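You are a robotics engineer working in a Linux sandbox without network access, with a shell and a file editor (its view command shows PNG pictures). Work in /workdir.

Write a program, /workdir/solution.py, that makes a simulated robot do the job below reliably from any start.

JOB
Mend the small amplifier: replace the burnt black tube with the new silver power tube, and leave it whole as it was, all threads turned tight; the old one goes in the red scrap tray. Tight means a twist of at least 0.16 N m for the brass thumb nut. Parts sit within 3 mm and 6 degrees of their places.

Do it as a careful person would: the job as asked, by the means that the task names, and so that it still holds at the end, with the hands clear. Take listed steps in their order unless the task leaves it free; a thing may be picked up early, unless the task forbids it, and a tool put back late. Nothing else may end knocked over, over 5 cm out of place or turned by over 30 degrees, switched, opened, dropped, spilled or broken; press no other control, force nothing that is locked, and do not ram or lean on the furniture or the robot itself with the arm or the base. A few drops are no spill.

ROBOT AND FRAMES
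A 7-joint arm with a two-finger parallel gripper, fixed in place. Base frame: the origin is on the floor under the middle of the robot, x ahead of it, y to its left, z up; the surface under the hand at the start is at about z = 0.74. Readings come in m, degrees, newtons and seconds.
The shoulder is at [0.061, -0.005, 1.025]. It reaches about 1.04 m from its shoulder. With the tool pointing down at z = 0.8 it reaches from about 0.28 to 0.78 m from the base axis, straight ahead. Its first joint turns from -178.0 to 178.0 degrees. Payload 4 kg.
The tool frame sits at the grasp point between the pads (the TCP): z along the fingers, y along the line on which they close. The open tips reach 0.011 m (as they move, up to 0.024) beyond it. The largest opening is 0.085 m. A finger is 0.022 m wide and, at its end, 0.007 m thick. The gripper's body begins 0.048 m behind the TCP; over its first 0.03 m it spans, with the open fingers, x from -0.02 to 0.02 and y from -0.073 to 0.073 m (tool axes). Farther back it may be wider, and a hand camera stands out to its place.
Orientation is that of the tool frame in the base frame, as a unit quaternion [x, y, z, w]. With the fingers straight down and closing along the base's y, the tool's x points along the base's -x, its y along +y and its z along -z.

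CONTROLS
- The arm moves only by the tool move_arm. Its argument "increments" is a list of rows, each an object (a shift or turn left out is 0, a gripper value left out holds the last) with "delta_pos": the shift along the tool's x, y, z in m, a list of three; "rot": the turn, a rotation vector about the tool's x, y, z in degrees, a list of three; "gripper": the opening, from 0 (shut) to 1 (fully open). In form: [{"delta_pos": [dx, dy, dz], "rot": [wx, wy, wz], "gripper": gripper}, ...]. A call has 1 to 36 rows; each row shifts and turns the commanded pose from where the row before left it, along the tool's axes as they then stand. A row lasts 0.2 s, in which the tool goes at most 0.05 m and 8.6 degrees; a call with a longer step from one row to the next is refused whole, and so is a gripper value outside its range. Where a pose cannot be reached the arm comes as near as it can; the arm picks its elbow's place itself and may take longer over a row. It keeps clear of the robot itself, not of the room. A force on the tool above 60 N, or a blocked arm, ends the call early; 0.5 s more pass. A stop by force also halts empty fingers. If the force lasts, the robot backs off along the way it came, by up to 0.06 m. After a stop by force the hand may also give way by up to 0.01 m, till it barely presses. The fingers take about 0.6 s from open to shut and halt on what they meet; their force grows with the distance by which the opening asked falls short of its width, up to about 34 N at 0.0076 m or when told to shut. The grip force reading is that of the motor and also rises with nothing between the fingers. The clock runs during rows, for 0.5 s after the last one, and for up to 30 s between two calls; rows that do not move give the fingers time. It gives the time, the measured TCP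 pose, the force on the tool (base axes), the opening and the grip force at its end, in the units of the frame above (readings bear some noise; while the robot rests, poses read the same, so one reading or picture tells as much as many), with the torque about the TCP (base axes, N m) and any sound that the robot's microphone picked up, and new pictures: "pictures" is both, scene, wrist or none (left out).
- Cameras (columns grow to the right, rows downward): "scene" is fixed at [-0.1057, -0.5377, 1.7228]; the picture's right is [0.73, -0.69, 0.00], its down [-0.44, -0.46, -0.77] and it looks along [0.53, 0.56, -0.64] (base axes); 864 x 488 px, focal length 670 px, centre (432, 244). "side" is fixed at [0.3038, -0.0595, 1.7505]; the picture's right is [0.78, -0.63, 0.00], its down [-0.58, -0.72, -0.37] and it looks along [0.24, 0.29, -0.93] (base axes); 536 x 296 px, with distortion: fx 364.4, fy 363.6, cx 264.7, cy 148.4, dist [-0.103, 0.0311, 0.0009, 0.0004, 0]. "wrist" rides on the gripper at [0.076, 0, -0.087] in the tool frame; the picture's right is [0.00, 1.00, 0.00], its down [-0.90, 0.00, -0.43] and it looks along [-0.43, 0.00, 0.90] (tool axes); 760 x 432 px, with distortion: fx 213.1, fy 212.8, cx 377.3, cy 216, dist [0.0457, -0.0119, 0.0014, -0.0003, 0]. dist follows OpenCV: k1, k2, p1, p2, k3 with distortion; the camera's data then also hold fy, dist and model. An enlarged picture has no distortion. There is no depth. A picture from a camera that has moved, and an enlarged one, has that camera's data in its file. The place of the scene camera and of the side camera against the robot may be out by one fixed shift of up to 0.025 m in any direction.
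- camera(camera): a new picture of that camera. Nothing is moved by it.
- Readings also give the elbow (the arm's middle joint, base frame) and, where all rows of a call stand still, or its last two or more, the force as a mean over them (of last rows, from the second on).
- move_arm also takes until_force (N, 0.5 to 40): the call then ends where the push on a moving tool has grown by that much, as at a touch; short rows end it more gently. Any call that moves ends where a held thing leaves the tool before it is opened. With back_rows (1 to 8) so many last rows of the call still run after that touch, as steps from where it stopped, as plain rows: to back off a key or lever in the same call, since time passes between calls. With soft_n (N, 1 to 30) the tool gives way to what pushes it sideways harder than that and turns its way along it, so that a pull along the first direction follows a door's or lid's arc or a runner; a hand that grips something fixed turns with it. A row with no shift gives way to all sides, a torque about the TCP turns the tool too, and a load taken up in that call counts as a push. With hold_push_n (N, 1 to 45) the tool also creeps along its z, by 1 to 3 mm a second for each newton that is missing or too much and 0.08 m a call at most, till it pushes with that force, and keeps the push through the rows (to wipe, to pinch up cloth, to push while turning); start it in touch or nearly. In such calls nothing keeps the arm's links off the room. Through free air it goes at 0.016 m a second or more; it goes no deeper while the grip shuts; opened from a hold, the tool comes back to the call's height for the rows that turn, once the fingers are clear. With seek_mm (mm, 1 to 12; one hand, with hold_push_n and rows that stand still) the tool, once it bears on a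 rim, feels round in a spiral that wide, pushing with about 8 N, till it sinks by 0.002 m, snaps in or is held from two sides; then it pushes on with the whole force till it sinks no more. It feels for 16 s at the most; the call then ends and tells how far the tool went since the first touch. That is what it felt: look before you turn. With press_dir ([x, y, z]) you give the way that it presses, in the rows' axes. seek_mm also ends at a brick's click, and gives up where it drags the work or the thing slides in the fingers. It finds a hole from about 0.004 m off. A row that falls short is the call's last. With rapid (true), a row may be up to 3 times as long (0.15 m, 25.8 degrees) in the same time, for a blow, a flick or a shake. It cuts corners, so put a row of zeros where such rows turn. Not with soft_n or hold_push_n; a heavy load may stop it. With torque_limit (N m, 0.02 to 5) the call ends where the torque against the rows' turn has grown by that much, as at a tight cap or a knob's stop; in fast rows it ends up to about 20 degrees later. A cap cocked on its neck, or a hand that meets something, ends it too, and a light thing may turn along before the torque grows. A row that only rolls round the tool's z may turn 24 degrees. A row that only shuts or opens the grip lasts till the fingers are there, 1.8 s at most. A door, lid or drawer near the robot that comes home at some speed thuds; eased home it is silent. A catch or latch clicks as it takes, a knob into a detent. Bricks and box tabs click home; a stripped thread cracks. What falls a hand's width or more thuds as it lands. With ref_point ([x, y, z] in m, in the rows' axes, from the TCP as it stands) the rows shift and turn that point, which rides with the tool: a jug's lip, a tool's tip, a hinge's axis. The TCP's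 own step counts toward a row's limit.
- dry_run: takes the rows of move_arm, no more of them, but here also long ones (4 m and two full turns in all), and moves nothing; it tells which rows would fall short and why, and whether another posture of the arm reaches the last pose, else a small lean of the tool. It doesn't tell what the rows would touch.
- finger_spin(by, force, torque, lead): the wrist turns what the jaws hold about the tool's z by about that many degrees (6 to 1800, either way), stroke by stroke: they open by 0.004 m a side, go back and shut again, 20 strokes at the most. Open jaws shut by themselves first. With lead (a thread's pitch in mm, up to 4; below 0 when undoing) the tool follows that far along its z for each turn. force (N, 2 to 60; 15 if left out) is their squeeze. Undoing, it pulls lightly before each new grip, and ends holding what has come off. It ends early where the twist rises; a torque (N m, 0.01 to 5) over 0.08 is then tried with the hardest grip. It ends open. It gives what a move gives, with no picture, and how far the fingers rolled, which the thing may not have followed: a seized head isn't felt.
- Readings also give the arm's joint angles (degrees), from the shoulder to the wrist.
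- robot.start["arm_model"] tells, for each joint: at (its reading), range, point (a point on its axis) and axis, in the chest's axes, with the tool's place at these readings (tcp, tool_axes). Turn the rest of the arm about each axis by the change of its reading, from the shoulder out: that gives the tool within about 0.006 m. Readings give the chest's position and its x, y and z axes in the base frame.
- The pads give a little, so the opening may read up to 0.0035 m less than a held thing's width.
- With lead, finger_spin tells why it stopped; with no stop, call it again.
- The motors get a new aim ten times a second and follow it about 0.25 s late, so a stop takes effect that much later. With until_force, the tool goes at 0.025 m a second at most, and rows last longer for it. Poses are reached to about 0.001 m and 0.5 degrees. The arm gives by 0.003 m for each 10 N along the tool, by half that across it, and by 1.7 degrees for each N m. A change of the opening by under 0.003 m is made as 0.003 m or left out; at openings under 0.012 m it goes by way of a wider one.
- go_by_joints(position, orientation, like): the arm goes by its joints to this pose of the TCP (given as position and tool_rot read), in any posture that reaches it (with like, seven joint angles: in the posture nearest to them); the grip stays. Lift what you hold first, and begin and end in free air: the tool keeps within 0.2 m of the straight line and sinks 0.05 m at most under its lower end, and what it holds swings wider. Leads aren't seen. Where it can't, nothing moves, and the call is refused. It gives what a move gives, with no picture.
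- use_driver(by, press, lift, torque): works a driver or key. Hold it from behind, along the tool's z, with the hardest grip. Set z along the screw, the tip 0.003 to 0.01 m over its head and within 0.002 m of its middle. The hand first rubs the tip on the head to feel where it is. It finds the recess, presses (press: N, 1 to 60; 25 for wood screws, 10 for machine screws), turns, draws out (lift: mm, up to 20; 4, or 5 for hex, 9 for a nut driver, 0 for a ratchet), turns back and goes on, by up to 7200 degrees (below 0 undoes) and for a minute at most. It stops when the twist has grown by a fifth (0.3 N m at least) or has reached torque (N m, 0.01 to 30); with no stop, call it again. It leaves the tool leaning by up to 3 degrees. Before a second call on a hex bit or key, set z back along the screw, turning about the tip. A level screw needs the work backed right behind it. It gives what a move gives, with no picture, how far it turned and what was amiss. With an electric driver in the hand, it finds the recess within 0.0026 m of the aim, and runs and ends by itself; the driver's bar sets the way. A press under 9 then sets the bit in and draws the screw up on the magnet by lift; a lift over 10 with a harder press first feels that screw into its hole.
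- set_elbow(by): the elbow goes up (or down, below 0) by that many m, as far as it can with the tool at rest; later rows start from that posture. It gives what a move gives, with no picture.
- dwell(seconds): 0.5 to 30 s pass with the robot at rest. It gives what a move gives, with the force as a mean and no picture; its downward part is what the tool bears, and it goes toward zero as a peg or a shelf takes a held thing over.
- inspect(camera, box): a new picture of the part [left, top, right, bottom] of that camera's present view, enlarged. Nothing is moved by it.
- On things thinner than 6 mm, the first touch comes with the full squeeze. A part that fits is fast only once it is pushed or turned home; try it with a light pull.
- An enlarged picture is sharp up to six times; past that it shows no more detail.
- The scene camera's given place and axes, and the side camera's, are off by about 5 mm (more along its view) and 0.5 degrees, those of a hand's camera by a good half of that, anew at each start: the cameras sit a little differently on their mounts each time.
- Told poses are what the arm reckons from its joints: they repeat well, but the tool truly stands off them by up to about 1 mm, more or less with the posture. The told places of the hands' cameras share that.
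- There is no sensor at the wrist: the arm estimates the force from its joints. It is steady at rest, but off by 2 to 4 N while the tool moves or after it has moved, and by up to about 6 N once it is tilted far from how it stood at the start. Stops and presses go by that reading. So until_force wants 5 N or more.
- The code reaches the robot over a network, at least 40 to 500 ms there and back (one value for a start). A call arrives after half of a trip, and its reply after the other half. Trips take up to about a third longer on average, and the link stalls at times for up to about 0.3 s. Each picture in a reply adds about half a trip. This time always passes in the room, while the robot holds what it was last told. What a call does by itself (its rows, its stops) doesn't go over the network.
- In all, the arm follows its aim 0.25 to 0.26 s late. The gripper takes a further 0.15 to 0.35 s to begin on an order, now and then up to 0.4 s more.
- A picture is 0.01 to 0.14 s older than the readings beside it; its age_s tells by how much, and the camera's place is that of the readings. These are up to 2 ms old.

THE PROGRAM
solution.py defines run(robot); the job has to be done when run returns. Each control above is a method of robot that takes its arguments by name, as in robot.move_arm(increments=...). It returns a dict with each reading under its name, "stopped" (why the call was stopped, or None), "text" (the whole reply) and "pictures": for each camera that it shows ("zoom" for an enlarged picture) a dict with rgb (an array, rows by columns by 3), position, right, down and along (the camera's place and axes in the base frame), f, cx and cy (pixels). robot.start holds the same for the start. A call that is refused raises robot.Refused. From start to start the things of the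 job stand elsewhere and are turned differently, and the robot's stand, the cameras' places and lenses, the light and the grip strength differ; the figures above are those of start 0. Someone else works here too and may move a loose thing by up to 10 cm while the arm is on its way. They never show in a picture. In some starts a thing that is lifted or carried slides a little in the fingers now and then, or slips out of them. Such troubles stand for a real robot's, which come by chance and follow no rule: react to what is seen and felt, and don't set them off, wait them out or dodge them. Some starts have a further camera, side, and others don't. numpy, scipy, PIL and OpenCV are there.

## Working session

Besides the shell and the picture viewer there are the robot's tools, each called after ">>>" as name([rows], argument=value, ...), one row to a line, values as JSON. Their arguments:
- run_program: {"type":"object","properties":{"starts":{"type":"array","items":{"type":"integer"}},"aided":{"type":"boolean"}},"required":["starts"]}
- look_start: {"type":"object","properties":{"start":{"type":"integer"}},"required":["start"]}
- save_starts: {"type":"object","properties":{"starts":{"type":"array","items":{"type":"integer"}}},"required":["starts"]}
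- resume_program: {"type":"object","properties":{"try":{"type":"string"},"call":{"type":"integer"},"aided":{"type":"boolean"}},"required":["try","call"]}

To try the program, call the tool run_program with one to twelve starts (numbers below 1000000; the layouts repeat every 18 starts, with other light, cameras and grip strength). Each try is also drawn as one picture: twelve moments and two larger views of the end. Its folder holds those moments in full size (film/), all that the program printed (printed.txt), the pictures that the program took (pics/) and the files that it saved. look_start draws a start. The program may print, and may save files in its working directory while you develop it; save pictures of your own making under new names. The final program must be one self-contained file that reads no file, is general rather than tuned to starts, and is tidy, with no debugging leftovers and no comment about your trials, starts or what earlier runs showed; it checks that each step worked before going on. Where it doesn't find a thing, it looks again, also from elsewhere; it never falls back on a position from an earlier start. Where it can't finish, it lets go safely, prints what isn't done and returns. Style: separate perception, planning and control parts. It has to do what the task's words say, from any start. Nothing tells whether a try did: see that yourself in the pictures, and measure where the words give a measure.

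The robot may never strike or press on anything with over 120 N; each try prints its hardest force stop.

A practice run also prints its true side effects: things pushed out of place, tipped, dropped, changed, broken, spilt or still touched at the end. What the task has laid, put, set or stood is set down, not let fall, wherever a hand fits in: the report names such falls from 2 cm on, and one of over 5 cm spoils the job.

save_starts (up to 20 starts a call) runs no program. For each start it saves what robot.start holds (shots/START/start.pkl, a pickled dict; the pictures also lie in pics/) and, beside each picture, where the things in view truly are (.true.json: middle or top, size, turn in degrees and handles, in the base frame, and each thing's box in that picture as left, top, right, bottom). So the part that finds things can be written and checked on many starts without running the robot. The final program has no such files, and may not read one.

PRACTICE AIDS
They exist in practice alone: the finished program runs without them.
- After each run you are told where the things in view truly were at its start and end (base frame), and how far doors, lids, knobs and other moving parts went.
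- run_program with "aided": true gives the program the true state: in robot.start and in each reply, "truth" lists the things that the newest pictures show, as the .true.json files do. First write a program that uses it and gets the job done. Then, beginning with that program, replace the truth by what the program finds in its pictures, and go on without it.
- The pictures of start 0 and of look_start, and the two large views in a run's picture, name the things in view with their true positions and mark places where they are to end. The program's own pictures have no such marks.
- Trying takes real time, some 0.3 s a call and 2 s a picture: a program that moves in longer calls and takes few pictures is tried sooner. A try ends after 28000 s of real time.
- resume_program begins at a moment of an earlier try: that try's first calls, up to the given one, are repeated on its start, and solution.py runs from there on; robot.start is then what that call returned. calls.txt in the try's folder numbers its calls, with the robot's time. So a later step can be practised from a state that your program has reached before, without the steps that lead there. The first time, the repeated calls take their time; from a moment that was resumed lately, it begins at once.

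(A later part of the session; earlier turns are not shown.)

```bash
cd /workdir; cat src/20_vision.py src/25_sight.py
```

```text
# ======================================================================================
# Perception: finding shapes in pictures
# ======================================================================================

def grid(half, cell):
    """Points in the x-y plane, in rows and columns of 2 * half + 1 around the origin."""
    steps = np.arange(-half, half + 1) * cell
    return np.stack(np.broadcast_arrays(steps[None, :], steps[:, None], 0.0), -1)


def edge_field(image, blur=1.0):
    """Per pixel the edge's direction as a doubled-angle vector, of length near 1 on a clear edge."""
    level = cv2.GaussianBlur(np.log(image + 15.0), (0, 0), blur)
    level += 1.5 * (level - level.mean(axis=2, keepdims=True))
    gx, gy = cv2.Sobel(level, -1, 1, 0), cv2.Sobel(level, -1, 0, 1)
    xx, yy, xy = (gx * gx).sum(axis=2), (gy * gy).sum(axis=2), (gx * gy).sum(axis=2)
    floor = 4.0 * np.median(xx + yy) + 0.02
    return np.dstack([xx - yy, 2 * xy]) / (xx + yy + floor)[..., None]


def colour_map(image, colour):
    """Per pixel how much it has a colour, from 0 to 1."""
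    level = np.log(cv2.GaussianBlur(image, (0, 0), 1.0) + 6.0)
    a, b = level[..., 0] - level[..., 1], level[..., 1] - level[..., 2]
    hue, saturation = COLOURS[colour]
    off = wrap(np.degrees(np.arctan2(b, a)) - hue)
    return np.exp(-(off / 22.0) ** 4) * np.clip(2.0 * np.hypot(a, b) / saturation - 1.0, 0, 1)


class Picture:
    """A picture with its camera; clear tells the pixels that count."""

    def __init__(self, data):
        self.image = np.asarray(data['rgb'], np.float32)
        axes = Rotation.from_matrix(np.array([data['right'], data['down'], data['along']]).T).as_matrix()
        self.pose = pose_of(data['position'], axes)
        self.focal = np.array([data['f'], data.get('fy', data['f'])])
        self.centre = np.array([data['cx'], data['cy']])
        self.dist = data.get('dist')
        self.size = np.array(self.image.shape[1::-1])
        self.clear = np.zeros(self.image.shape[:2], np.uint8)
        self.clear[3:-3, 3:-3] = 1
        self.cache = {}

    def hide(self, points):
        """Leave out what lies behind the hull of some points."""
        cv2.fillConvexPoly(self.clear, cv2.convexHull(self.project(points).round().astype(np.int32)), 0)

    def project(self, points, pose=None):
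        pose = self.pose if pose is None else pose
        local = (points - pose[:3, 3]) @ pose[:3, :3]
        flat = np.clip(local[..., :2] / np.maximum(local[..., 2:], 1e-3), -20, 20)
        if self.dist is not None:
            k1, k2, p1, p2, k3 = self.dist
            x, y = flat[..., 0], flat[..., 1]
            r2 = np.minimum(x * x + y * y, 4.5)
            gain = 1 + r2 * (k1 + r2 * (k2 + r2 * k3))
            flat = np.stack([x * gain + 2 * p1 * x * y + p2 * (r2 + 2 * x * x),
                             y * gain + p1 * (r2 + 2 * y * y) + 2 * p2 * x * y], -1)
        return flat * self.focal + self.centre

    def scale(self, point):
        """Pixels per metre at a point."""
        return self.focal[0] / max((point - self.pose[:3, 3]) @ self.pose[:3, 2], 1e-3)

    def sample(self, layer, pixels):
        """The values of a layer at pixels, and whether these are in plain view."""
        at = np.clip(np.rint(pixels), 0, self.size - 1).astype(int)
        return layer[at[..., 1], at[..., 0]], self.clear[at[..., 1], at[..., 0]] > 0

    def layer(self, kind, spread=0.0):
        """The edge field or a colour map, made once."""
        key = kind, round(spread)
        if key not in self.cache:
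            if kind == 'edges':
                self.cache[key] = edge_field(self.image, 1.0 + 0.7 * key[1])
            else:
                self.cache[key] = colour_map(self.image, kind)
        return self.cache[key]

    def outline(self, shape, pose):
        return shape.outline(spot(np.linalg.inv(pose), *self.pose[:3, 3]))

    def trace(self, edges, poses):
        """Pixels and unit normals of edge points."""
        pixels = self.project(carry(poses, edges[:, :3]))
        along = self.project(carry(poses, edges[:, :3] + 1e-4 * edges[:, 3:])) - pixels
        along /= np.linalg.norm(along, axis=-1, keepdims=True) + 1e-12
        return pixels, along[..., ::-1] * (-1, 1)

    def top_view(self, plane, reach, cell):
        """The x-y plane of a pose as a square picture (columns along x, rows along y), what is clear in it, and its points."""
        points = carry(plane, grid(round(reach / cell), cell))
        pixels = self.project(points).astype(np.float32)
        image = cv2.GaussianBlur(self.image, (0, 0), max(0.4 * cell * self.scale(plane[:3, 3]), 0.3))
        return (cv2.remap(image, pixels, None, cv2.INTER_LINEAR, borderMode=cv2.BORDER_REPLICATE),
                cv2.remap(self.clear, pixels, None, cv2.INTER_NEAREST).astype(np.float32), points)


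class HandPicture(Picture):
    """A picture by the hand camera, without the hand. The camera's pose is reckoned from the tool's."""

    def __init__(self, data, tool, mount, opening):
        super().__init__(data)
        self.tool, self.pose = tool, tool @ mount
        for part in hand_parts(opening)[0]:
            self.hide(carry(tool, prism(*part)))


def likeness(picture, shape, poses, spread=0.0):
    """How well a shape shows at each of some similar poses: about 1 for clear edges all round."""
    pixels, normals = picture.trace(picture.outline(shape, poses[len(poses) // 2]), poses)
    field, seen = picture.sample(picture.layer('edges', spread), pixels)
    nx, ny = normals[..., 0], normals[..., 1]
    support = seen * (field[..., 0] * (nx * nx - ny * ny) + field[..., 1] * 2 * nx * ny)
    score = support.sum(-1) / np.maximum(seen.sum(-1), 0.6 * seen.shape[-1])
    for colour, *places in shape.patches:
        for sign, points in zip((1, -1), places):
            values, seen = picture.sample(picture.layer(colour), picture.project(carry(poses, points)))
            score += sign * 0.5 / len(shape.patches) * (values * seen).sum(-1) / np.maximum(seen.sum(-1), 1)
    return score


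def sweep(picture, shape, pose, spans, gap):
    """The best pose on a grid around a guess; spans are its half widths, gap its step as a length."""
    lever = np.abs(picture.outline(shape, pose)[:, :3]).max()
    gaps = [gap] * 3 + [np.degrees(gap / lever)] * 3
    grids = [np.linspace(-span, span, 2 * int(np.ceil(span / step)) + 1) for span, step in zip(spans, gaps)]
    poses = pose @ motion(np.stack(np.meshgrid(*grids, indexing='ij'), -1).reshape(-1, 6))
    spread = min(0.6 * gap * picture.scale(pose[:3, 3]), 5.0)
    chunks = np.array_split(poses, len(poses) // 2000 + 1)
    return poses[np.concatenate([likeness(picture, shape, chunk, spread) for chunk in chunks]).argmax()]


def scan(picture, shape, ground, reach, cell=0.0015, count=3):
    """The likeliest poses of a shape that lies anywhere on a square of ground, given by its middle's pose."""
    plane = raised(ground, shape.rest)
    eye = spot(np.linalg.inv(plane), *picture.pose[:3, 3])

    def flattened(points, turn):
        points = carry(turn, points)
        return eye[:2] + (points[:, :2] - eye[:2]) * (eye[2] / (eye[2] - points[:, 2:]))

    stencils = []
    colours = sorted({patch[0] for patch in shape.patches})
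    for yaw in np.arange(0, shape.period or 1, 5):
        turn = frame(yaw=yaw)
        edges = shape.outline(eye @ turn[:3, :3])
        at = flattened(edges[:, :3], turn)
        along = flattened(edges[:, :3] + 1e-4 * edges[:, 3:], turn) - at
        angle = 2 * np.arctan2(along[:, 1], along[:, 0])
        marks = [(at, 0, -np.cos(angle)), (at, 1, -np.sin(angle))]
        for colour, *places in shape.patches:
            marks += [(flattened(points, turn), 2 + colours.index(colour), sign * 0.5 / len(shape.patches))
                      for sign, points in zip((1, -1), places)]
        stencils.append((yaw, marks))
    half = int(max(np.abs(mark[0]).max() for _, marks in stencils for mark in marks) / cell) + 1
    image, clear, points = picture.top_view(plane, reach + half * cell, cell)
    layers = np.dstack([edge_field(image)] + [colour_map(image, colour) for colour in colours]) * clear[..., None]
    scores = []
    for _, marks in stencils:
        kernel = np.zeros((2 * half + 1, 2 * half + 1, layers.shape[2]), np.float32)
        for at, channel, weight in marks:
            columns, rows = np.rint(at / cell).astype(int).T + half
            np.add.at(kernel[..., channel], (rows, columns), weight / len(at))
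        scores.append(cv2.matchTemplate(layers, kernel, cv2.TM_CCORR))
    best, which, poses = np.max(scores, axis=0), np.argmax(scores, axis=0), []
    for _ in range(count):
        row, column = np.unravel_index(best.argmax(), best.shape)
        poses.append(frame(points[row + half, column + half], yaw_of(plane) + stencils[which[row, column]][0]))
        cv2.circle(best, (int(column), int(row)), int(0.012 / cell), -1, -1)
    return poses


def nearest_edges(picture, pixels, normals, window):
    """For each pixel the distance along its normal to the likeliest edge, and a weight for it."""
    offsets = np.arange(-window - 1.5, window + 1.51, 0.5)
    sideways = normals[:, None, None, ::-1] * (-1, 1) * np.array([-1.5, 0, 1.5])[:, None]
    at = pixels[:, None, None] + offsets[:, None, None] * normals[:, None, None] + sideways
    at = at.reshape(len(pixels), -1, 2).astype(np.float32)
    profile = cv2.remap(picture.image, at, None, cv2.INTER_LINEAR, borderMode=cv2.BORDER_REPLICATE)
    profile = profile.reshape(len(pixels), len(offsets), 3, 3).mean(axis=2)
    change = profile[:, 4:] + profile[:, 3:-1] - profile[:, 1:-3] - profile[:, :-4]
    change = np.linalg.norm(change + 1.5 * (change - change.mean(axis=2, keepdims=True)), axis=2)
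    contrast = change / (profile[:, 2:-2].mean(axis=2) + 30.0)
    peaks = (change[:, 1:-1] >= change[:, :-2]) & (change[:, 1:-1] >= change[:, 2:])
    clarity = contrast[:, 1:-1] / (contrast[:, 1:-1] + 0.4)
    best = (peaks * clarity * np.exp(-(offsets[3:-3] / window) ** 2)).argmax(axis=1)
    rows = np.arange(len(pixels))
    before, peak, after = (change[rows, best + k] for k in range(3))
    offset = offsets[3:-3][best] + 0.25 * (before - after) / np.minimum(before - 2 * peak + after, -1e-6)
    return np.clip(offset, -window, window), (peaks * clarity)[rows, best] * picture.sample(picture.clear, pixels)[1]


def refine(picture, shape, pose, freedom, slack=0.0015):
    """Draw a shape's outline onto the picture's edges; freedom is how far each coordinate may stray."""
    freedom = np.array(freedom, float)
    free, step = np.flatnonzero(freedom), np.zeros(6)
    probes = np.diag([1e-4] * 3 + [0.1] * 3)[free]
    widest = np.clip(slack * picture.scale(pose[:3, 3]), 3.0, 14.0)
    for window in np.geomspace(widest, 2.0, 7):
        current = pose @ motion(step)
        edges = picture.outline(shape, current)
        pixels, normals = picture.trace(edges, current)
        offsets, weights = nearest_edges(picture, pixels, normals, window)
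        moved = picture.project(carry(pose @ motion(step + probes), edges[:, :3]))
        slopes = ((moved - pixels) * normals).sum(-1).T / probes.sum(axis=1) * freedom[free]
        change = np.zeros(len(free))
        for _ in range(4):
            trust = weights / (1 + ((offsets - slopes @ change) / (0.35 * window)) ** 2)
            change = np.linalg.solve(slopes.T @ (trust[:, None] * slopes) + np.eye(len(free)),
                                     slopes.T @ (trust * offsets) - step[free] / freedom[free])
        step[free] += change * freedom[free]
    return pose @ motion(step)


def rate(picture, shape, pose):
    return float(likeness(picture, shape, pose[None])[0])


def find_board(pictures):
    """The amplifier's frame, roughly, from the blue board with its paler surround."""
    cell, blue, seen = 0.006, 0.0, 0.0
    for picture in pictures:
        image, clear, points = picture.top_view(frame((0.45, 0.0, BOARD_LEVEL)), 1.1, cell)
        level = np.log(image + 6.0)
        tint = level[..., 2] - level[..., 0]
        weight = clear * (image.mean(axis=2) > 45) * (np.abs(level[..., 0] - level[..., 1]) < 0.25)
        tint -= np.percentile(tint[weight > 0], 70) if weight.any() else 0.0
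        blue, seen = blue + weight * np.clip(tint / 0.12 + 0.7, -1, 1) - 0.5 * (clear - weight), seen + clear
    blue = (blue / np.maximum(seen, 1)).astype(np.float32)
    half = int(0.4 / cell)
    centres = points[half:-half, half:-half]
    best = (-1.0, None)
    for yaw in np.arange(-120, 121, 3):
        x, y, _ = np.moveaxis(grid(half, cell) @ frame(yaw=yaw)[:3, :3], -1, 0)
        outside = np.maximum(np.abs(x - np.mean(BOARD_X)) - np.ptp(BOARD_X) / 2, np.abs(y - np.mean(BOARD_Y)) - np.ptp(BOARD_Y) / 2)
        inner, outer = (outside < 0) & ((x < -0.06) | (np.abs(y) > 0.12)), (outside > 0) & (outside < 0.04)
        score = cv2.matchTemplate(blue, (inner / inner.sum() - outer / outer.sum()).astype(np.float32), cv2.TM_CCORR)
        score[centres @ frame(yaw=yaw)[:3, 0] < 0.25] = -1
        at = np.unravel_index(score.argmax(), score.shape)
        if score[at] > best[0]:
            best = (float(score[at]), frame(centres[at], yaw))
    return best[1]


LYING = (0.01, 0.01, 0, 0, 0, 5)             # how far a fit may stray: a thing that lies level,
AFLOAT = (0.003, 0.003, 0.003, 0, 0, 0)      # one whose height is not known,
ASKEW = (0.01, 0.01, 0.006, 5, 8, 5)         # one that is propped up,
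HELD = (0.002, 0.001, 0, 0, 0, 1.0)          # and one that has kept its place in the fingers


def best_fit(picture, shape, guesses, freedom, slack=0.002):
    """The best of the fits from several guesses, and its likeness."""
    if not shape.period:
        freedom = (*freedom[:5], 0)
    fits = [refine(picture, shape, guess, freedom, slack) for guess in guesses]
    return max(((fit, rate(picture, shape, fit)) for fit in fits), key=lambda found: found[1])


def find_near(picture, shape, pose, reach=0.008, freedom=LYING):
    """A shape close to where it is expected."""
    spans = (reach, reach, 0, 0, 0, 600 * reach if shape.period else 0)
    return best_fit(picture, shape, [sweep(picture, shape, pose, spans, max(reach / 8, 0.0005))], freedom)


def find_perched(picture, shape, seat):
    """A shape in its seat, or else caught a little above it and aslant."""
    seated = find_near(picture, shape, seat, 0.004)
    guesses = [sweep(picture, shape, raised(seat, height), (0.008, 0.008, 0, 0, 0, 5), 0.0015) for height in (0.006, 0.012, 0.018, 0.024)]
    perched = best_fit(picture, shape, guesses, ASKEW, 0.004)
    return perched if perched[1] > seated[1] + 0.1 else seated


def find_propped(picture, shape, level):
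    """A long shape with one end propped up, given the level pose that looks most like it."""
    sight, guesses = picture.pose[:3, 3] - level[:3, 3], []
    for pitch in (-45, -30, -15, 15, 30, 45):
        height = shape.bounds[1][0] * abs(np.sin(np.radians(pitch)))
        guess = shifted(level, sight * height / sight[2]) @ frame(pitch=pitch)
        guesses.append(sweep(picture, shape, guess, (0.016, 0.008, 0, 0, 0, 10), 0.002))
    return best_fit(picture, shape, guesses, ASKEW, 0.004)


def find_around(picture, shape, grounds, reach, allowed=lambda pose: True):
    """A shape lying on any of some squares of ground; None if there is no place for it."""
    guesses = [pose for ground in grounds for pose in scan(picture, shape, ground, reach) if allowed(pose)]
    return best_fit(picture, shape, guesses, LYING, 0.003) if guesses else (None, 0.0)


def find_in_fingers(picture, shape, pose):
    """A held shape: about where it was if that fits as well, else wherever it has slid between the pads."""
    kept, kept_score = best_fit(picture, shape, [pose], HELD)
    spans = np.array([shape.play[0], 0, shape.play[1], 0, shape.play[2], 0])
    freedom = spans / 3 + (0, HELD[1], 0, 0, 0, HELD[5])
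    fits = [best_fit(picture, shape, [guess], freedom) for guess in (pose, sweep(picture, shape, pose, spans, 0.0015))]
    slid, slid_score = max(fits, key=lambda fit: fit[1] - 12 * way_between(shape, pose, fit[0]))
    sunk = not shape.play[0] and slid[2, 3] < pose[2, 3] - 0.0015
    drift = min(abs(step_between(pose, kept)[0]) / 0.0015, 1.5) ** 2      # a sinking mistaken for a shift looks like this
    if kept_score - 0.15 * sunk * drift > slid_score - 0.1 - 12 * way_between(shape, pose, slid):
        return kept, kept_score
    return slid, slid_score


def way_between(shape, start, end):
    return np.linalg.norm(carry(start, shape.skin()) - carry(end, shape.skin()), axis=1).mean()


def calibrate(sightings, rough_mount, amplifier):
    """The hand camera's pose in the tool frame, the amplifier's frame and the miss, from nuts seen in many pictures.

    A sighting is a picture, a nut's place in the amplifier's frame and the pixel of its middle.
    """
    spread = np.array([0.003] * 3 + [0.5] * 3 + [0.05, 0.05, 0.001, 10.0])

    def unpack(values):
        values = values * spread
        return rough_mount @ motion(values[:6]), amplifier @ frame(values[6:9], values[9])

    def misses(values):
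        mount, pose = unpack(values)
        return np.array([(picture.project(spot(pose, *place), picture.tool @ mount) - pixel) / picture.scale(spot(pose, *place))
                         for picture, place, pixel in sightings])

    def costs(values):
        return np.r_[misses(values).ravel() / 0.0003, values]

    values = least_squares(costs, np.zeros(10), loss='soft_l1', f_scale=2.0, diff_step=1e-4).x
    return (*unpack(values), float(np.median(np.linalg.norm(misses(values), axis=1))))


def dome_brightness(picture, tube):
    """How bright the top of a tube looks."""
    points = np.vstack([arc(radius, 12, (0, 0, TUBE_LENGTH - 0.001))[:, [2, 0, 1]] for radius in (0.002, 0.004, 0.006)])
    return float(np.median(picture.sample(picture.image, picture.project(carry(tube, points)))[0]))


def glass_tone(picture, tube):
    """How many times brighter than its base the glass of a lying tube looks."""
    _, y, z = spot(np.linalg.inv(tube), *picture.pose[:3, 3])
    toward, tones = np.degrees(np.arctan2(z, y)), []
    for rings in ((0.004, 0.008, 0.013), (0.046, 0.052, 0.058)):
        points = np.vstack([arc(0.015, 7, (0, 0, x), toward - 50, toward + 50)[:, [2, 0, 1]] for x in rings])
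        tones.append(np.median(picture.sample(picture.image, picture.project(carry(tube, points)))[0]) + 5)
    return tones[1] / tones[0]


def covered_share(picture, tray):
    """How much of the tray's inside looks black rather than red."""
    pixels = picture.project(carry(tray, grid(9, 0.005)[4:-4].reshape(-1, 3) + (0, 0, -0.012)))
    red, seen = picture.sample(picture.layer('red'), pixels)
    brightness = picture.sample(picture.image, pixels)[0].max(axis=1)
    return float((seen & (red < 0.5) & (brightness < 0.6 * np.percentile(brightness, 75))).sum() / max(seen.sum(), 1))
```

```bash
cd /workdir; cat src/30_planning.py
```

```text
# ======================================================================================
# Planning
# ======================================================================================

class Thing:
    """A loose thing. pose is None while its place is unknown; width is what the fingers read on it."""

    def __init__(self, name, shape, width=None):
        self.name, self.shape, self.width = name, shape, width
        self.pose = self.last_pose = None
        self.skin = shape.skin()

    def widest_opening(self, grasp):
        """How far the fingers can open in a grasp: where the keeper bar is taken lengthwise, one stands in a hole."""
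        return self.width + 0.008 if self.shape is KEEPER and abs(grasp[0, 1]) > 0.7 else FULL_OPENING


class Kinematics:
    """The arm with its elbow up."""

    def __init__(self, start):
        model = start['arm_model']
        self.zero, self.limits = np.array(model['at']), np.array(model['range'])
        self.points, self.axes = np.array(model['point']), np.array(model['axis'])
        self.tool = pose_of(model['tcp'], Rotation.from_matrix(np.array(model['tool_axes']).T).as_matrix())
        self.chest = pose_of(start['chest position'], np.array(start['chest axes']).T)
        self.shoulder = spot(self.chest, *self.points[0, :2], self.points[1, 2])
        self.wrist = np.linalg.norm(self.points[5] - self.tool[:3, 3])
        self.upper, self.fore = np.linalg.norm(np.diff(self.points[[1, 3, 5]], axis=0), axis=1)

    def forward(self, joints):
        pose, points, axes = self.chest, [], []
        for point, axis, angle in zip(self.points, self.axes, np.radians(joints - self.zero)):
            points.append(spot(pose, *point))
            axes.append(pose[:3, :3] @ axis)
            turn = cv2.Rodrigues(axis * angle)[0]
            pose = pose @ pose_of(point - turn @ point, turn)
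        return pose @ self.tool, np.array(points), np.array(axes)

    def bearing(self, point):
        return np.degrees(np.arctan2(*(point - self.shoulder)[1::-1]))

    def heading(self, pose, roll=0.0):
        """A pose's heading, unwrapped so that the last joint is as near to roll as can be."""
        middle = self.bearing(pose[:3, 3]) - 180.0 + roll
        return middle + wrap(stance_of(pose)[0] - middle)

    def slack(self, pose):
        """How much farther the wrist could be from the shoulder."""
        return self.upper + self.fore - np.linalg.norm(spot(pose, 0, 0, -self.wrist) - self.shoulder)

    def bend(self, pose):
        """The angle between the forearm and the tool."""
        line = spot(pose, 0, 0, -self.wrist) - self.shoulder
        length, level = np.linalg.norm(line), np.linalg.norm(line[:2])
        dip = np.arccos(min((self.fore ** 2 + length ** 2 - self.upper ** 2) / (2 * self.fore * length), 1)) - np.arctan2(line[2], level)
        return np.degrees(np.arccos(np.r_[line[:2] / level * np.cos(dip), -np.sin(dip)] @ pose[:3, 2]))

    def within_span(self, pose, spare=0.0):
        return self.slack(pose) > 0.01 + 0.003 * spare and self.bend(pose) < self.limits[5, 1] - 6 - spare

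    def solve(self, pose, spare=0.0):
        """Joint angles for a pose, or None where it is out of comfortable reach; spare is more room for the wrist's joints."""
        if not self.within_span(pose):
            return None
        bearing = self.bearing(spot(pose, 0, 0, -self.wrist))
        joints = np.array([bearing, 35, 0, 75, 0, 70, 180 + self.heading(pose) - bearing])
        for _ in range(40):
            reached, points, axes = self.forward(joints)
            error = np.r_[pose[:3, 3] - reached[:3, 3], 0.3 * cv2.Rodrigues(pose[:3, :3] @ reached[:3, :3].T)[0].ravel()]
            jacobian = np.vstack([np.cross(axes, reached[:3, 3] - points).T, 0.3 * axes.T])[:, [0, 1, 3, 4, 5, 6]]
            change = np.linalg.solve(jacobian.T @ jacobian + 1e-5 * np.eye(6), jacobian.T @ error)
            joints += np.insert(np.degrees(change) * min(1.0, 0.4 / (np.abs(change).max() + 1e-9)), 2, 0.0)
            if np.linalg.norm(error) < 2e-4:
                room = np.minimum(joints - self.limits[:, 0], self.limits[:, 1] - joints)
                return joints if (room > (5, 5, 5, 5, 20 + spare, 5, 20 + spare)).all() else None
        return None


@functools.lru_cache(maxsize=64)
def hand_skin(opening):
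    front, back = hand_parts(opening)
    return np.vstack([prism(*part, 0.007) for part in front] + [prism(*part, 0.02) for part in back])


class Block(NamedTuple):
    """An upright obstacle in the amplifier's frame. Its outline lies by radius around a rectangle."""
    middle: np.ndarray
    axes: np.ndarray
    half: np.ndarray
    radius: float
    top: float

    def distance(self, points):
        beyond = np.abs((points[:, :2] - self.middle) @ self.axes) - self.half
        return np.linalg.norm(np.maximum(beyond, 0), axis=1) - self.radius


def block(x, y, top, radius=0.0):
    return Block(np.array([np.mean(x), np.mean(y)]), np.eye(2), np.array([np.ptp(x), np.ptp(y)]) / 2, radius, top)


def plane(top):
    return block((-2, 2), (-2, 2), top)


GROUND = [block(BOARD_X, BOARD_Y, 0.0), plane(-BOARD_THICKNESS)]
CHASSIS = ([block((-0.046, 0.105), (-0.115, 0.115), CHASSIS_TOP), block((-0.061, -0.04), (-0.02, 0.07), 0.038),
            block((0.058, 0.1), (-0.014, 0.102), 0.107), block((0.05, 0.06), (0.035, 0.095), 0.098),
            block((0.058, 0.1), (-0.094, -0.036), 0.097), block((0.05, 0.06), (-0.087, -0.043), 0.09)]
           + [block((0, 0), (y, y), top, radius) for y in (-STUD_Y, STUD_Y) for radius, top in ((0.005, 0.128), (0.003, STUD_TOP))])
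# Room left for the bottles, the tool tray and the leaning card beyond the board's edges.
SURROUNDINGS = ([block((-0.16, 0.2), (0.275, 0.45), 0.1), block((-0.5, 0.5), (0.45, 0.8), 0.5), block((-0.18, 0.3), (-0.7, -0.318), 0.024)]
                + [block((0.17 + 0.55 * z, 0.5), (-0.25, 0.21), z + 0.03) for z in np.arange(0, 0.27, 0.03)])
LANES = block((-0.06, 0.06), (-0.3, 0.3), 0.2)      # where the hand leans to pull a tube: no place for the cage
PARKING = [block((-0.155, -0.105), (0.095, 0.245), 0.104), block((-0.055, 0.0), (0.04, 0.175), 0.058)]     # for the cage and the keeper bar
LOW_THINGS = plane(0.032)                           # the hand crosses above whatever may lie on the board


class Layout:
    """The amplifier's frame and the loose things, as a height map for the hand and its load."""

    def __init__(self, kinematics):
        self.kinematics, self.amplifier, self.things = kinematics, None, []

    def at(self, x, y, z, yaw=0.0, pitch=0.0):
        return self.amplifier @ frame((x, y, z), yaw, pitch)

    def tool_at(self, x, y, z, heading, lean=0.0):
        return self.amplifier @ tool_pose((x, y, z), heading, lean)

    def local(self, pose):
        return np.linalg.inv(self.amplifier) @ pose

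    # ---- the height map ----

    def block_of(self, thing):
        pose = self.local(thing.pose)
        points, upright = carry(pose, corners(*thing.shape.bounds)), abs(pose[2, 0]) > 0.7
        if upright or not thing.shape.period:
            return Block(pose[:2, 3], np.eye(2), np.zeros(2), thing.shape.bounds[1][1], points[:, 2].max())
        axes = frame(yaw=yaw_of(pose))[:2, :2]
        return Block(points[:, :2].mean(axis=0), axes, np.ptp(points[:, :2] @ axes, axis=0) / 2, 0.0, points[:, 2].max())

    def blocks(self, without=None):
        return CHASSIS + SURROUNDINGS + [self.block_of(thing) for thing in self.things if thing.pose is not None and thing is not without]

    def walls(self, tray):
        solid = self.block_of(tray)
        return [solid._replace(middle=solid.middle + solid.axes @ (side * (solid.half - 0.0015)), half=np.where(side, 0.0015, solid.half))
                for side in np.vstack([np.eye(2), -np.eye(2)])]

    def lift(self, pose, points, margin, blocks, floor=-1.0):
        """How far points that ride with a pose have to rise to be clear of all blocks by a margin (0 if they are).

        Blocks that end below floor need no margin above them.
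        """
        points = carry(self.local(pose), points)
        points, lift = points[points[:, 2].argsort()], 0.0
        for obstacle in blocks:
            top = obstacle.top + (margin if obstacle.top > floor else 0.0)
            low = points[:np.searchsorted(points[:, 2], top - lift)]
            over = obstacle.distance(low) <= margin
            if over.any():
                lift = top - low[over.argmax(), 2]
        return lift

    def underside(self, thing, pose):
        """A level just above the lowest point of a thing."""
        return carry(self.local(pose), thing.skin)[:, 2].min() + 0.003

    def rests(self, thing, pose):
        """Whether a thing could lie like this, on something and within nothing else."""
        local = self.local(pose)
        spine = carry(local, np.linspace(*thing.shape.bounds, 7)[1:-1] * (1, 0, 0))
        level = max(obstacle.top for obstacle in GROUND + self.blocks(without=thing) if obstacle.distance(spine).min() <= 0)
        return abs(local[2, 3] - thing.shape.rest - level) < BOARD_THICKNESS + 0.002

    def may_roll_off(self, pose):
        """Whether a short roll would take a lying tube over the board's edge."""
        return not self.on_board(carry(pose, corners((0.0, -0.03, 0.0), (0.055, 0.03, 0.0))))

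    def on_board(self, points, margin=0.0):
        points, (low, high) = carry(self.local(np.eye(4)), points)[:, :2], np.transpose([BOARD_X, BOARD_Y])
        return bool((points > low + margin).all() and (points < high - margin).all())

    def in_view(self, eye, thing, pose):
        """Whether nothing that is known hides a thing."""
        ray = np.linspace(spot(pose, *np.mean(thing.shape.bounds, axis=0)[:2], 0.004), eye, 80)
        return not self.lift(np.eye(4), ray, 0.0, self.blocks(without=thing))

    def settled(self, tube, pose):
        """How a tube lies at a spot on the board or over its edge: with its weight as low as can be."""
        middle, poses = spot(pose, TUBE_MIDDLE, 0, 0), []
        ground = [obstacle for obstacle in GROUND + CHASSIS if obstacle.top < self.local(pose)[2, 3]]
        for pitch in np.arange(-10, 10.1, 0.5):
            sunk = frame((*middle[:2], BENCH_LEVEL), yaw_of(pose), pitch)
            poses.append(raised(sunk, self.lift(sunk @ frame((-TUBE_MIDDLE, 0, 0)), tube.skin, 0.0, ground)))
        return min(poses, key=lambda lying: lying[2, 3]) @ frame((-TUBE_MIDDLE, 0, 0))

    # ---- ways ----

    def path(self, start, roll, end, points, margin):
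        """Poses from start to end: straight up, across at the least safe height, straight down.

        roll is the last joint's angle at the start. The hand stands upright for a wide turn.
        """
        stances = [(self.kinematics.heading(start, roll), stance_of(start)[1]), (self.kinematics.heading(end), stance_of(end)[1])]
        (first, _), (last, _) = stances
        if abs(last - first) > 45:
            stances[1:1] = [(first + np.sign(last - first) * 15, 0.0), (last - np.sign(last - first) * 15, 0.0)]
        turned = np.r_[0, np.cumsum(np.linalg.norm(np.diff(stances, axis=0), axis=1) + 1e-6)]
        count = int(max(np.linalg.norm((end - start)[:2, 3]) / 0.015, turned[-1] / 7)) + 1
        poses = [tool_pose((1 - share) * start[:3, 3] + share * end[:3, 3],
                           *(np.interp(share * turned[-1], turned, angles) for angles in zip(*stances)))
                 for share in np.linspace(0, 1, count + 1)]
        poses[0], poses[-1] = start, end
        for _ in range(3):
            poses = self.arched(poses, points, margin)
            if all(self.kinematics.within_span(pose) for pose in poses[1:-1]):
                break
            poses[1:-1] = [self.within_reach(pose) for pose in poses[1:-1]]
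        return [*poses, end]

    def arched(self, poses, points, margin):
        """Poses raised into one smooth arch that clears all blocks."""
        blocks = self.blocks() + [LOW_THINGS]
        needed = np.pad([pose[2, 3] + self.lift(pose, points, margin, blocks) for pose in poses], 2, mode='edge')
        needed = np.max([needed[k:k + len(poses)] for k in range(5)], axis=0)
        heights = np.minimum(np.maximum.accumulate(needed), np.maximum.accumulate(needed[::-1])[::-1])
        ramp = 0.012 * np.arange(len(poses))
        for order in (slice(None), slice(None, None, -1)):
            heights[order] = np.maximum.accumulate(heights[order] + ramp) - ramp
        return [raised(pose, height - pose[2, 3]) for pose, height in zip(poses, heights)]

    def within_reach(self, pose):
        """A pose drawn toward the robot as far as needed."""
        inward = -pose[:3, 3] * (1, 1, 0) / np.linalg.norm(pose[:2, 3])
        nearer = (shifted(pose, inward * distance) for distance in np.arange(0, 0.4, 0.004))
        return next((near for near in nearer if self.kinematics.within_span(near, 1.0)), pose)

    # ---- grasps and places ----

    def fits(self, tool, opening, margin, blocks, floor=-1.0, spare=0.0):
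        """Whether the hand can come down to a pose from above."""
        return (self.kinematics.within_span(raised(tool, 0.03)) and not self.lift(tool, hand_skin(round(opening, 3)), margin, blocks, floor)
                and self.kinematics.solve(tool, spare) is not None)

    def has_room(self, thing, grasp, opening, margin=0.0):
        if opening > thing.widest_opening(grasp):
            return False
        return self.fits(thing.pose @ grasp, opening, margin, GROUND + self.blocks(without=thing), self.underside(thing, thing.pose))

    def grasp(self, thing, grasps):
        """The first of some grasps that has room and the opening for it; twice None if none has."""
        for spare, margin in ((0.016, 0.004), (0.011, 0.002), (0.007, 0.001)):
            for grasp in grasps:
                if self.has_room(thing, grasp, thing.width + spare, margin):
                    return grasp, thing.width + spare
        return None, None

    def is_free(self, thing, pose, grasps, margin):
        """Whether there is room at a pose for a thing and for the hand in each of some grasps."""
        floor = self.underside(thing, pose)
        blocks = [obstacle for obstacle in self.blocks(without=thing) + PARKING * (thing.shape is TUBE) if obstacle.top > floor]
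        return (not self.lift(pose, thing.skin, margin, blocks + [LANES] * (thing.shape is CAGE))
                and all(self.fits(pose @ grasp, thing.width + 0.02, 0.7 * margin, blocks, spare=2000 * margin) for grasp in grasps))

    def board_place(self, thing, grasps, wish, yaws):
        """A free place on the board, as near as can be to a wished (x, y); or None."""
        spots = itertools.product(*(np.arange(low + 0.03, high, 0.02) for low, high in (BOARD_X, BOARD_Y)))
        options = [(np.hypot(x - wish[0], y - wish[1]) + 0.01 * rank - 30 * margin, x, y, yaw, margin)
                   for x, y in spots for rank, yaw in enumerate(yaws) for margin in (0.013, 0.006)]
        for _, x, y, yaw, margin in sorted(options):
            pose = self.at(x, y, thing.shape.rest, yaw)
            safe = self.on_board(carry(pose, thing.skin), 0.008) and not (thing.shape is TUBE and self.may_roll_off(pose))
            if safe and self.is_free(thing, pose, grasps, margin):
                return pose
        return None

    def ledge_place(self, keeper, grip, side):
        """The keeper bar on a front corner of the chassis, with the end that is held over the edge; or None."""
        grasp = np.linalg.inv(grip)
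        for yaw in (-90, 90):
            pose = self.at(-0.028, side * 0.105, CHASSIS_TOP + KEEPER.rest, yaw - 10 * side)
            if side * self.local(pose @ grasp)[1, 3] > 0.13 and self.is_free(keeper, pose, [grasp], 0.004):
                return pose
        return None

    def socket_place(self, tube, grip, side):
        """A tube's pose in a socket, turned so that the leaning hand has room and is well within reach."""
        blocks, best = self.blocks(without=tube), []
        for swing in range(-25, 26, 5):
            pose = self.at(0, side * SOCKET_Y, SOCKET_TOP, swing - 90 * side, -90)
            tool = pose @ np.linalg.inv(grip)
            margin = next((m for m in (0.005, 0.003, 0.001) if self.fits(tool, tube.width + SOCKET_SPARE, m, blocks)), None)
            if margin and self.kinematics.within_span(raised(tool, 0.11)):
                best.append((abs(swing) - 4000 * margin + 1000 * max(0.05 - self.kinematics.slack(tool), 0), swing, pose))
        if not best:
            raise Trouble('the hand has no room at the socket')
        return min(best)[2]

    def tray_place(self, tube, grip, tray):
        """A pose for the held tube on the tray's floor, as nearly level and lengthwise as the hand allows."""
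        blocks, walls, opening = self.blocks(without=tray), self.walls(tray), round(tube.width + TRAY_SPARE, 3)
        floor = tray.pose[2, 3] - TRAY.rest + TRAY_FLOOR
        options = itertools.product((0, 180), range(-32, 33, 8), range(-24, 17, 8), (0, -0.005, 0.005), (0, -0.006, 0.006))
        options = sorted(options, key=lambda o: abs(o[1]) + 1.5 * abs(o[2] + 4) + 1000 * (abs(o[3]) + abs(o[4])))
        for margin in (0.008, 0.003):
            for end, swing, tilt, along, across in options:
                pose = tray.pose @ frame((along, across, 0), end + swing, tilt) @ frame(((SPIGOT - TUBE_LENGTH) / 2, 0, 0))
                pose = raised(pose, floor - carry(pose, tube.skin)[:, 2].min())
                tool = pose @ np.linalg.inv(grip)
                if (self.kinematics.within_span(tool) and not self.lift(pose, tube.skin, margin / 2, walls)
                        and not self.lift(tool, hand_skin(opening), margin / 8, walls) and self.fits(tool, opening, margin, blocks)):
                    return pose
        raise Trouble('the hand does not fit into the scrap tray')


def on_tube(along, heading, lean, depth):
    """A tube between the finger tips, its axis by depth beyond the TCP."""
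    return tool_pose((along, 0, 0), heading, lean) @ frame((0, 0, -depth))


def tube_grasps(*places):
    return [on_tube(along, heading, lean, depth) for depth in (0.012, 0.017) for lean in (0, 15, -15, 30, -30)
            for along in places for heading in (0, 180)]


def pinch(along, heading, depth, lean=0.0):
    """A flat thing between the fingers, their tips by depth below its top."""
    return tool_pose((along, 0, -depth), heading, lean) @ frame((0, 0, -0.024))


def on_keeper(side):
    """The keeper bar deep between the fingers, by its end on one side of the amplifier."""
    return pinch(-side * 0.032, 90 - 90 * side, 0.019)


# Grasps are tool poses in the thing's frame, the best first.
NUT_GRASP_HEIGHT = 0.0145
KEEPER_GRASPS = [on_keeper(1), on_keeper(-1), pinch(0, 0, 0.007), pinch(0, 180, 0.007)]     # those in which it can be fitted
GRASPS = {NUT: [tool_pose((0, 0, NUT_GRASP_HEIGHT - 0.001), heading) for heading in (0, 180, -90, 90, -45, 45, -135, 135)],
          CAGE: [pinch(0, heading, 0.024) for heading in (0, 180)],
          KEEPER: KEEPER_GRASPS + [pinch(along * end, heading, depth) for depth in (0.019, 0.007)
                                   for along in (0.016, 0.032, 0.048) for end in (1, -1) for heading in (0, 180)],
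          TUBE: tube_grasps(0.032, 0.044, 0.02)}
AWKWARD_GRASPS = {KEEPER: [pinch(0.057 * end, heading, 0.007) for end in (1, -1) for heading in (0, 180)]
                  + [pinch(0.051 * end, heading, depth, lean) for depth, lean in ((0.007, 0), (0.005, 12), (0.005, -12))
                     for end in (1, -1) for heading in (90, -90)],
                  TUBE: tube_grasps(0.052, 0.008, 0.058, 0.001)}
SOCKET_GRASP = on_tube(TUBE_GRIP, 0, 35, 0.016)     # clears the stud when the tube stands in its socket
SOCKET_SPARE, TRAY_SPARE = 0.011, 0.005             # how much wider than a tube the fingers open there
```

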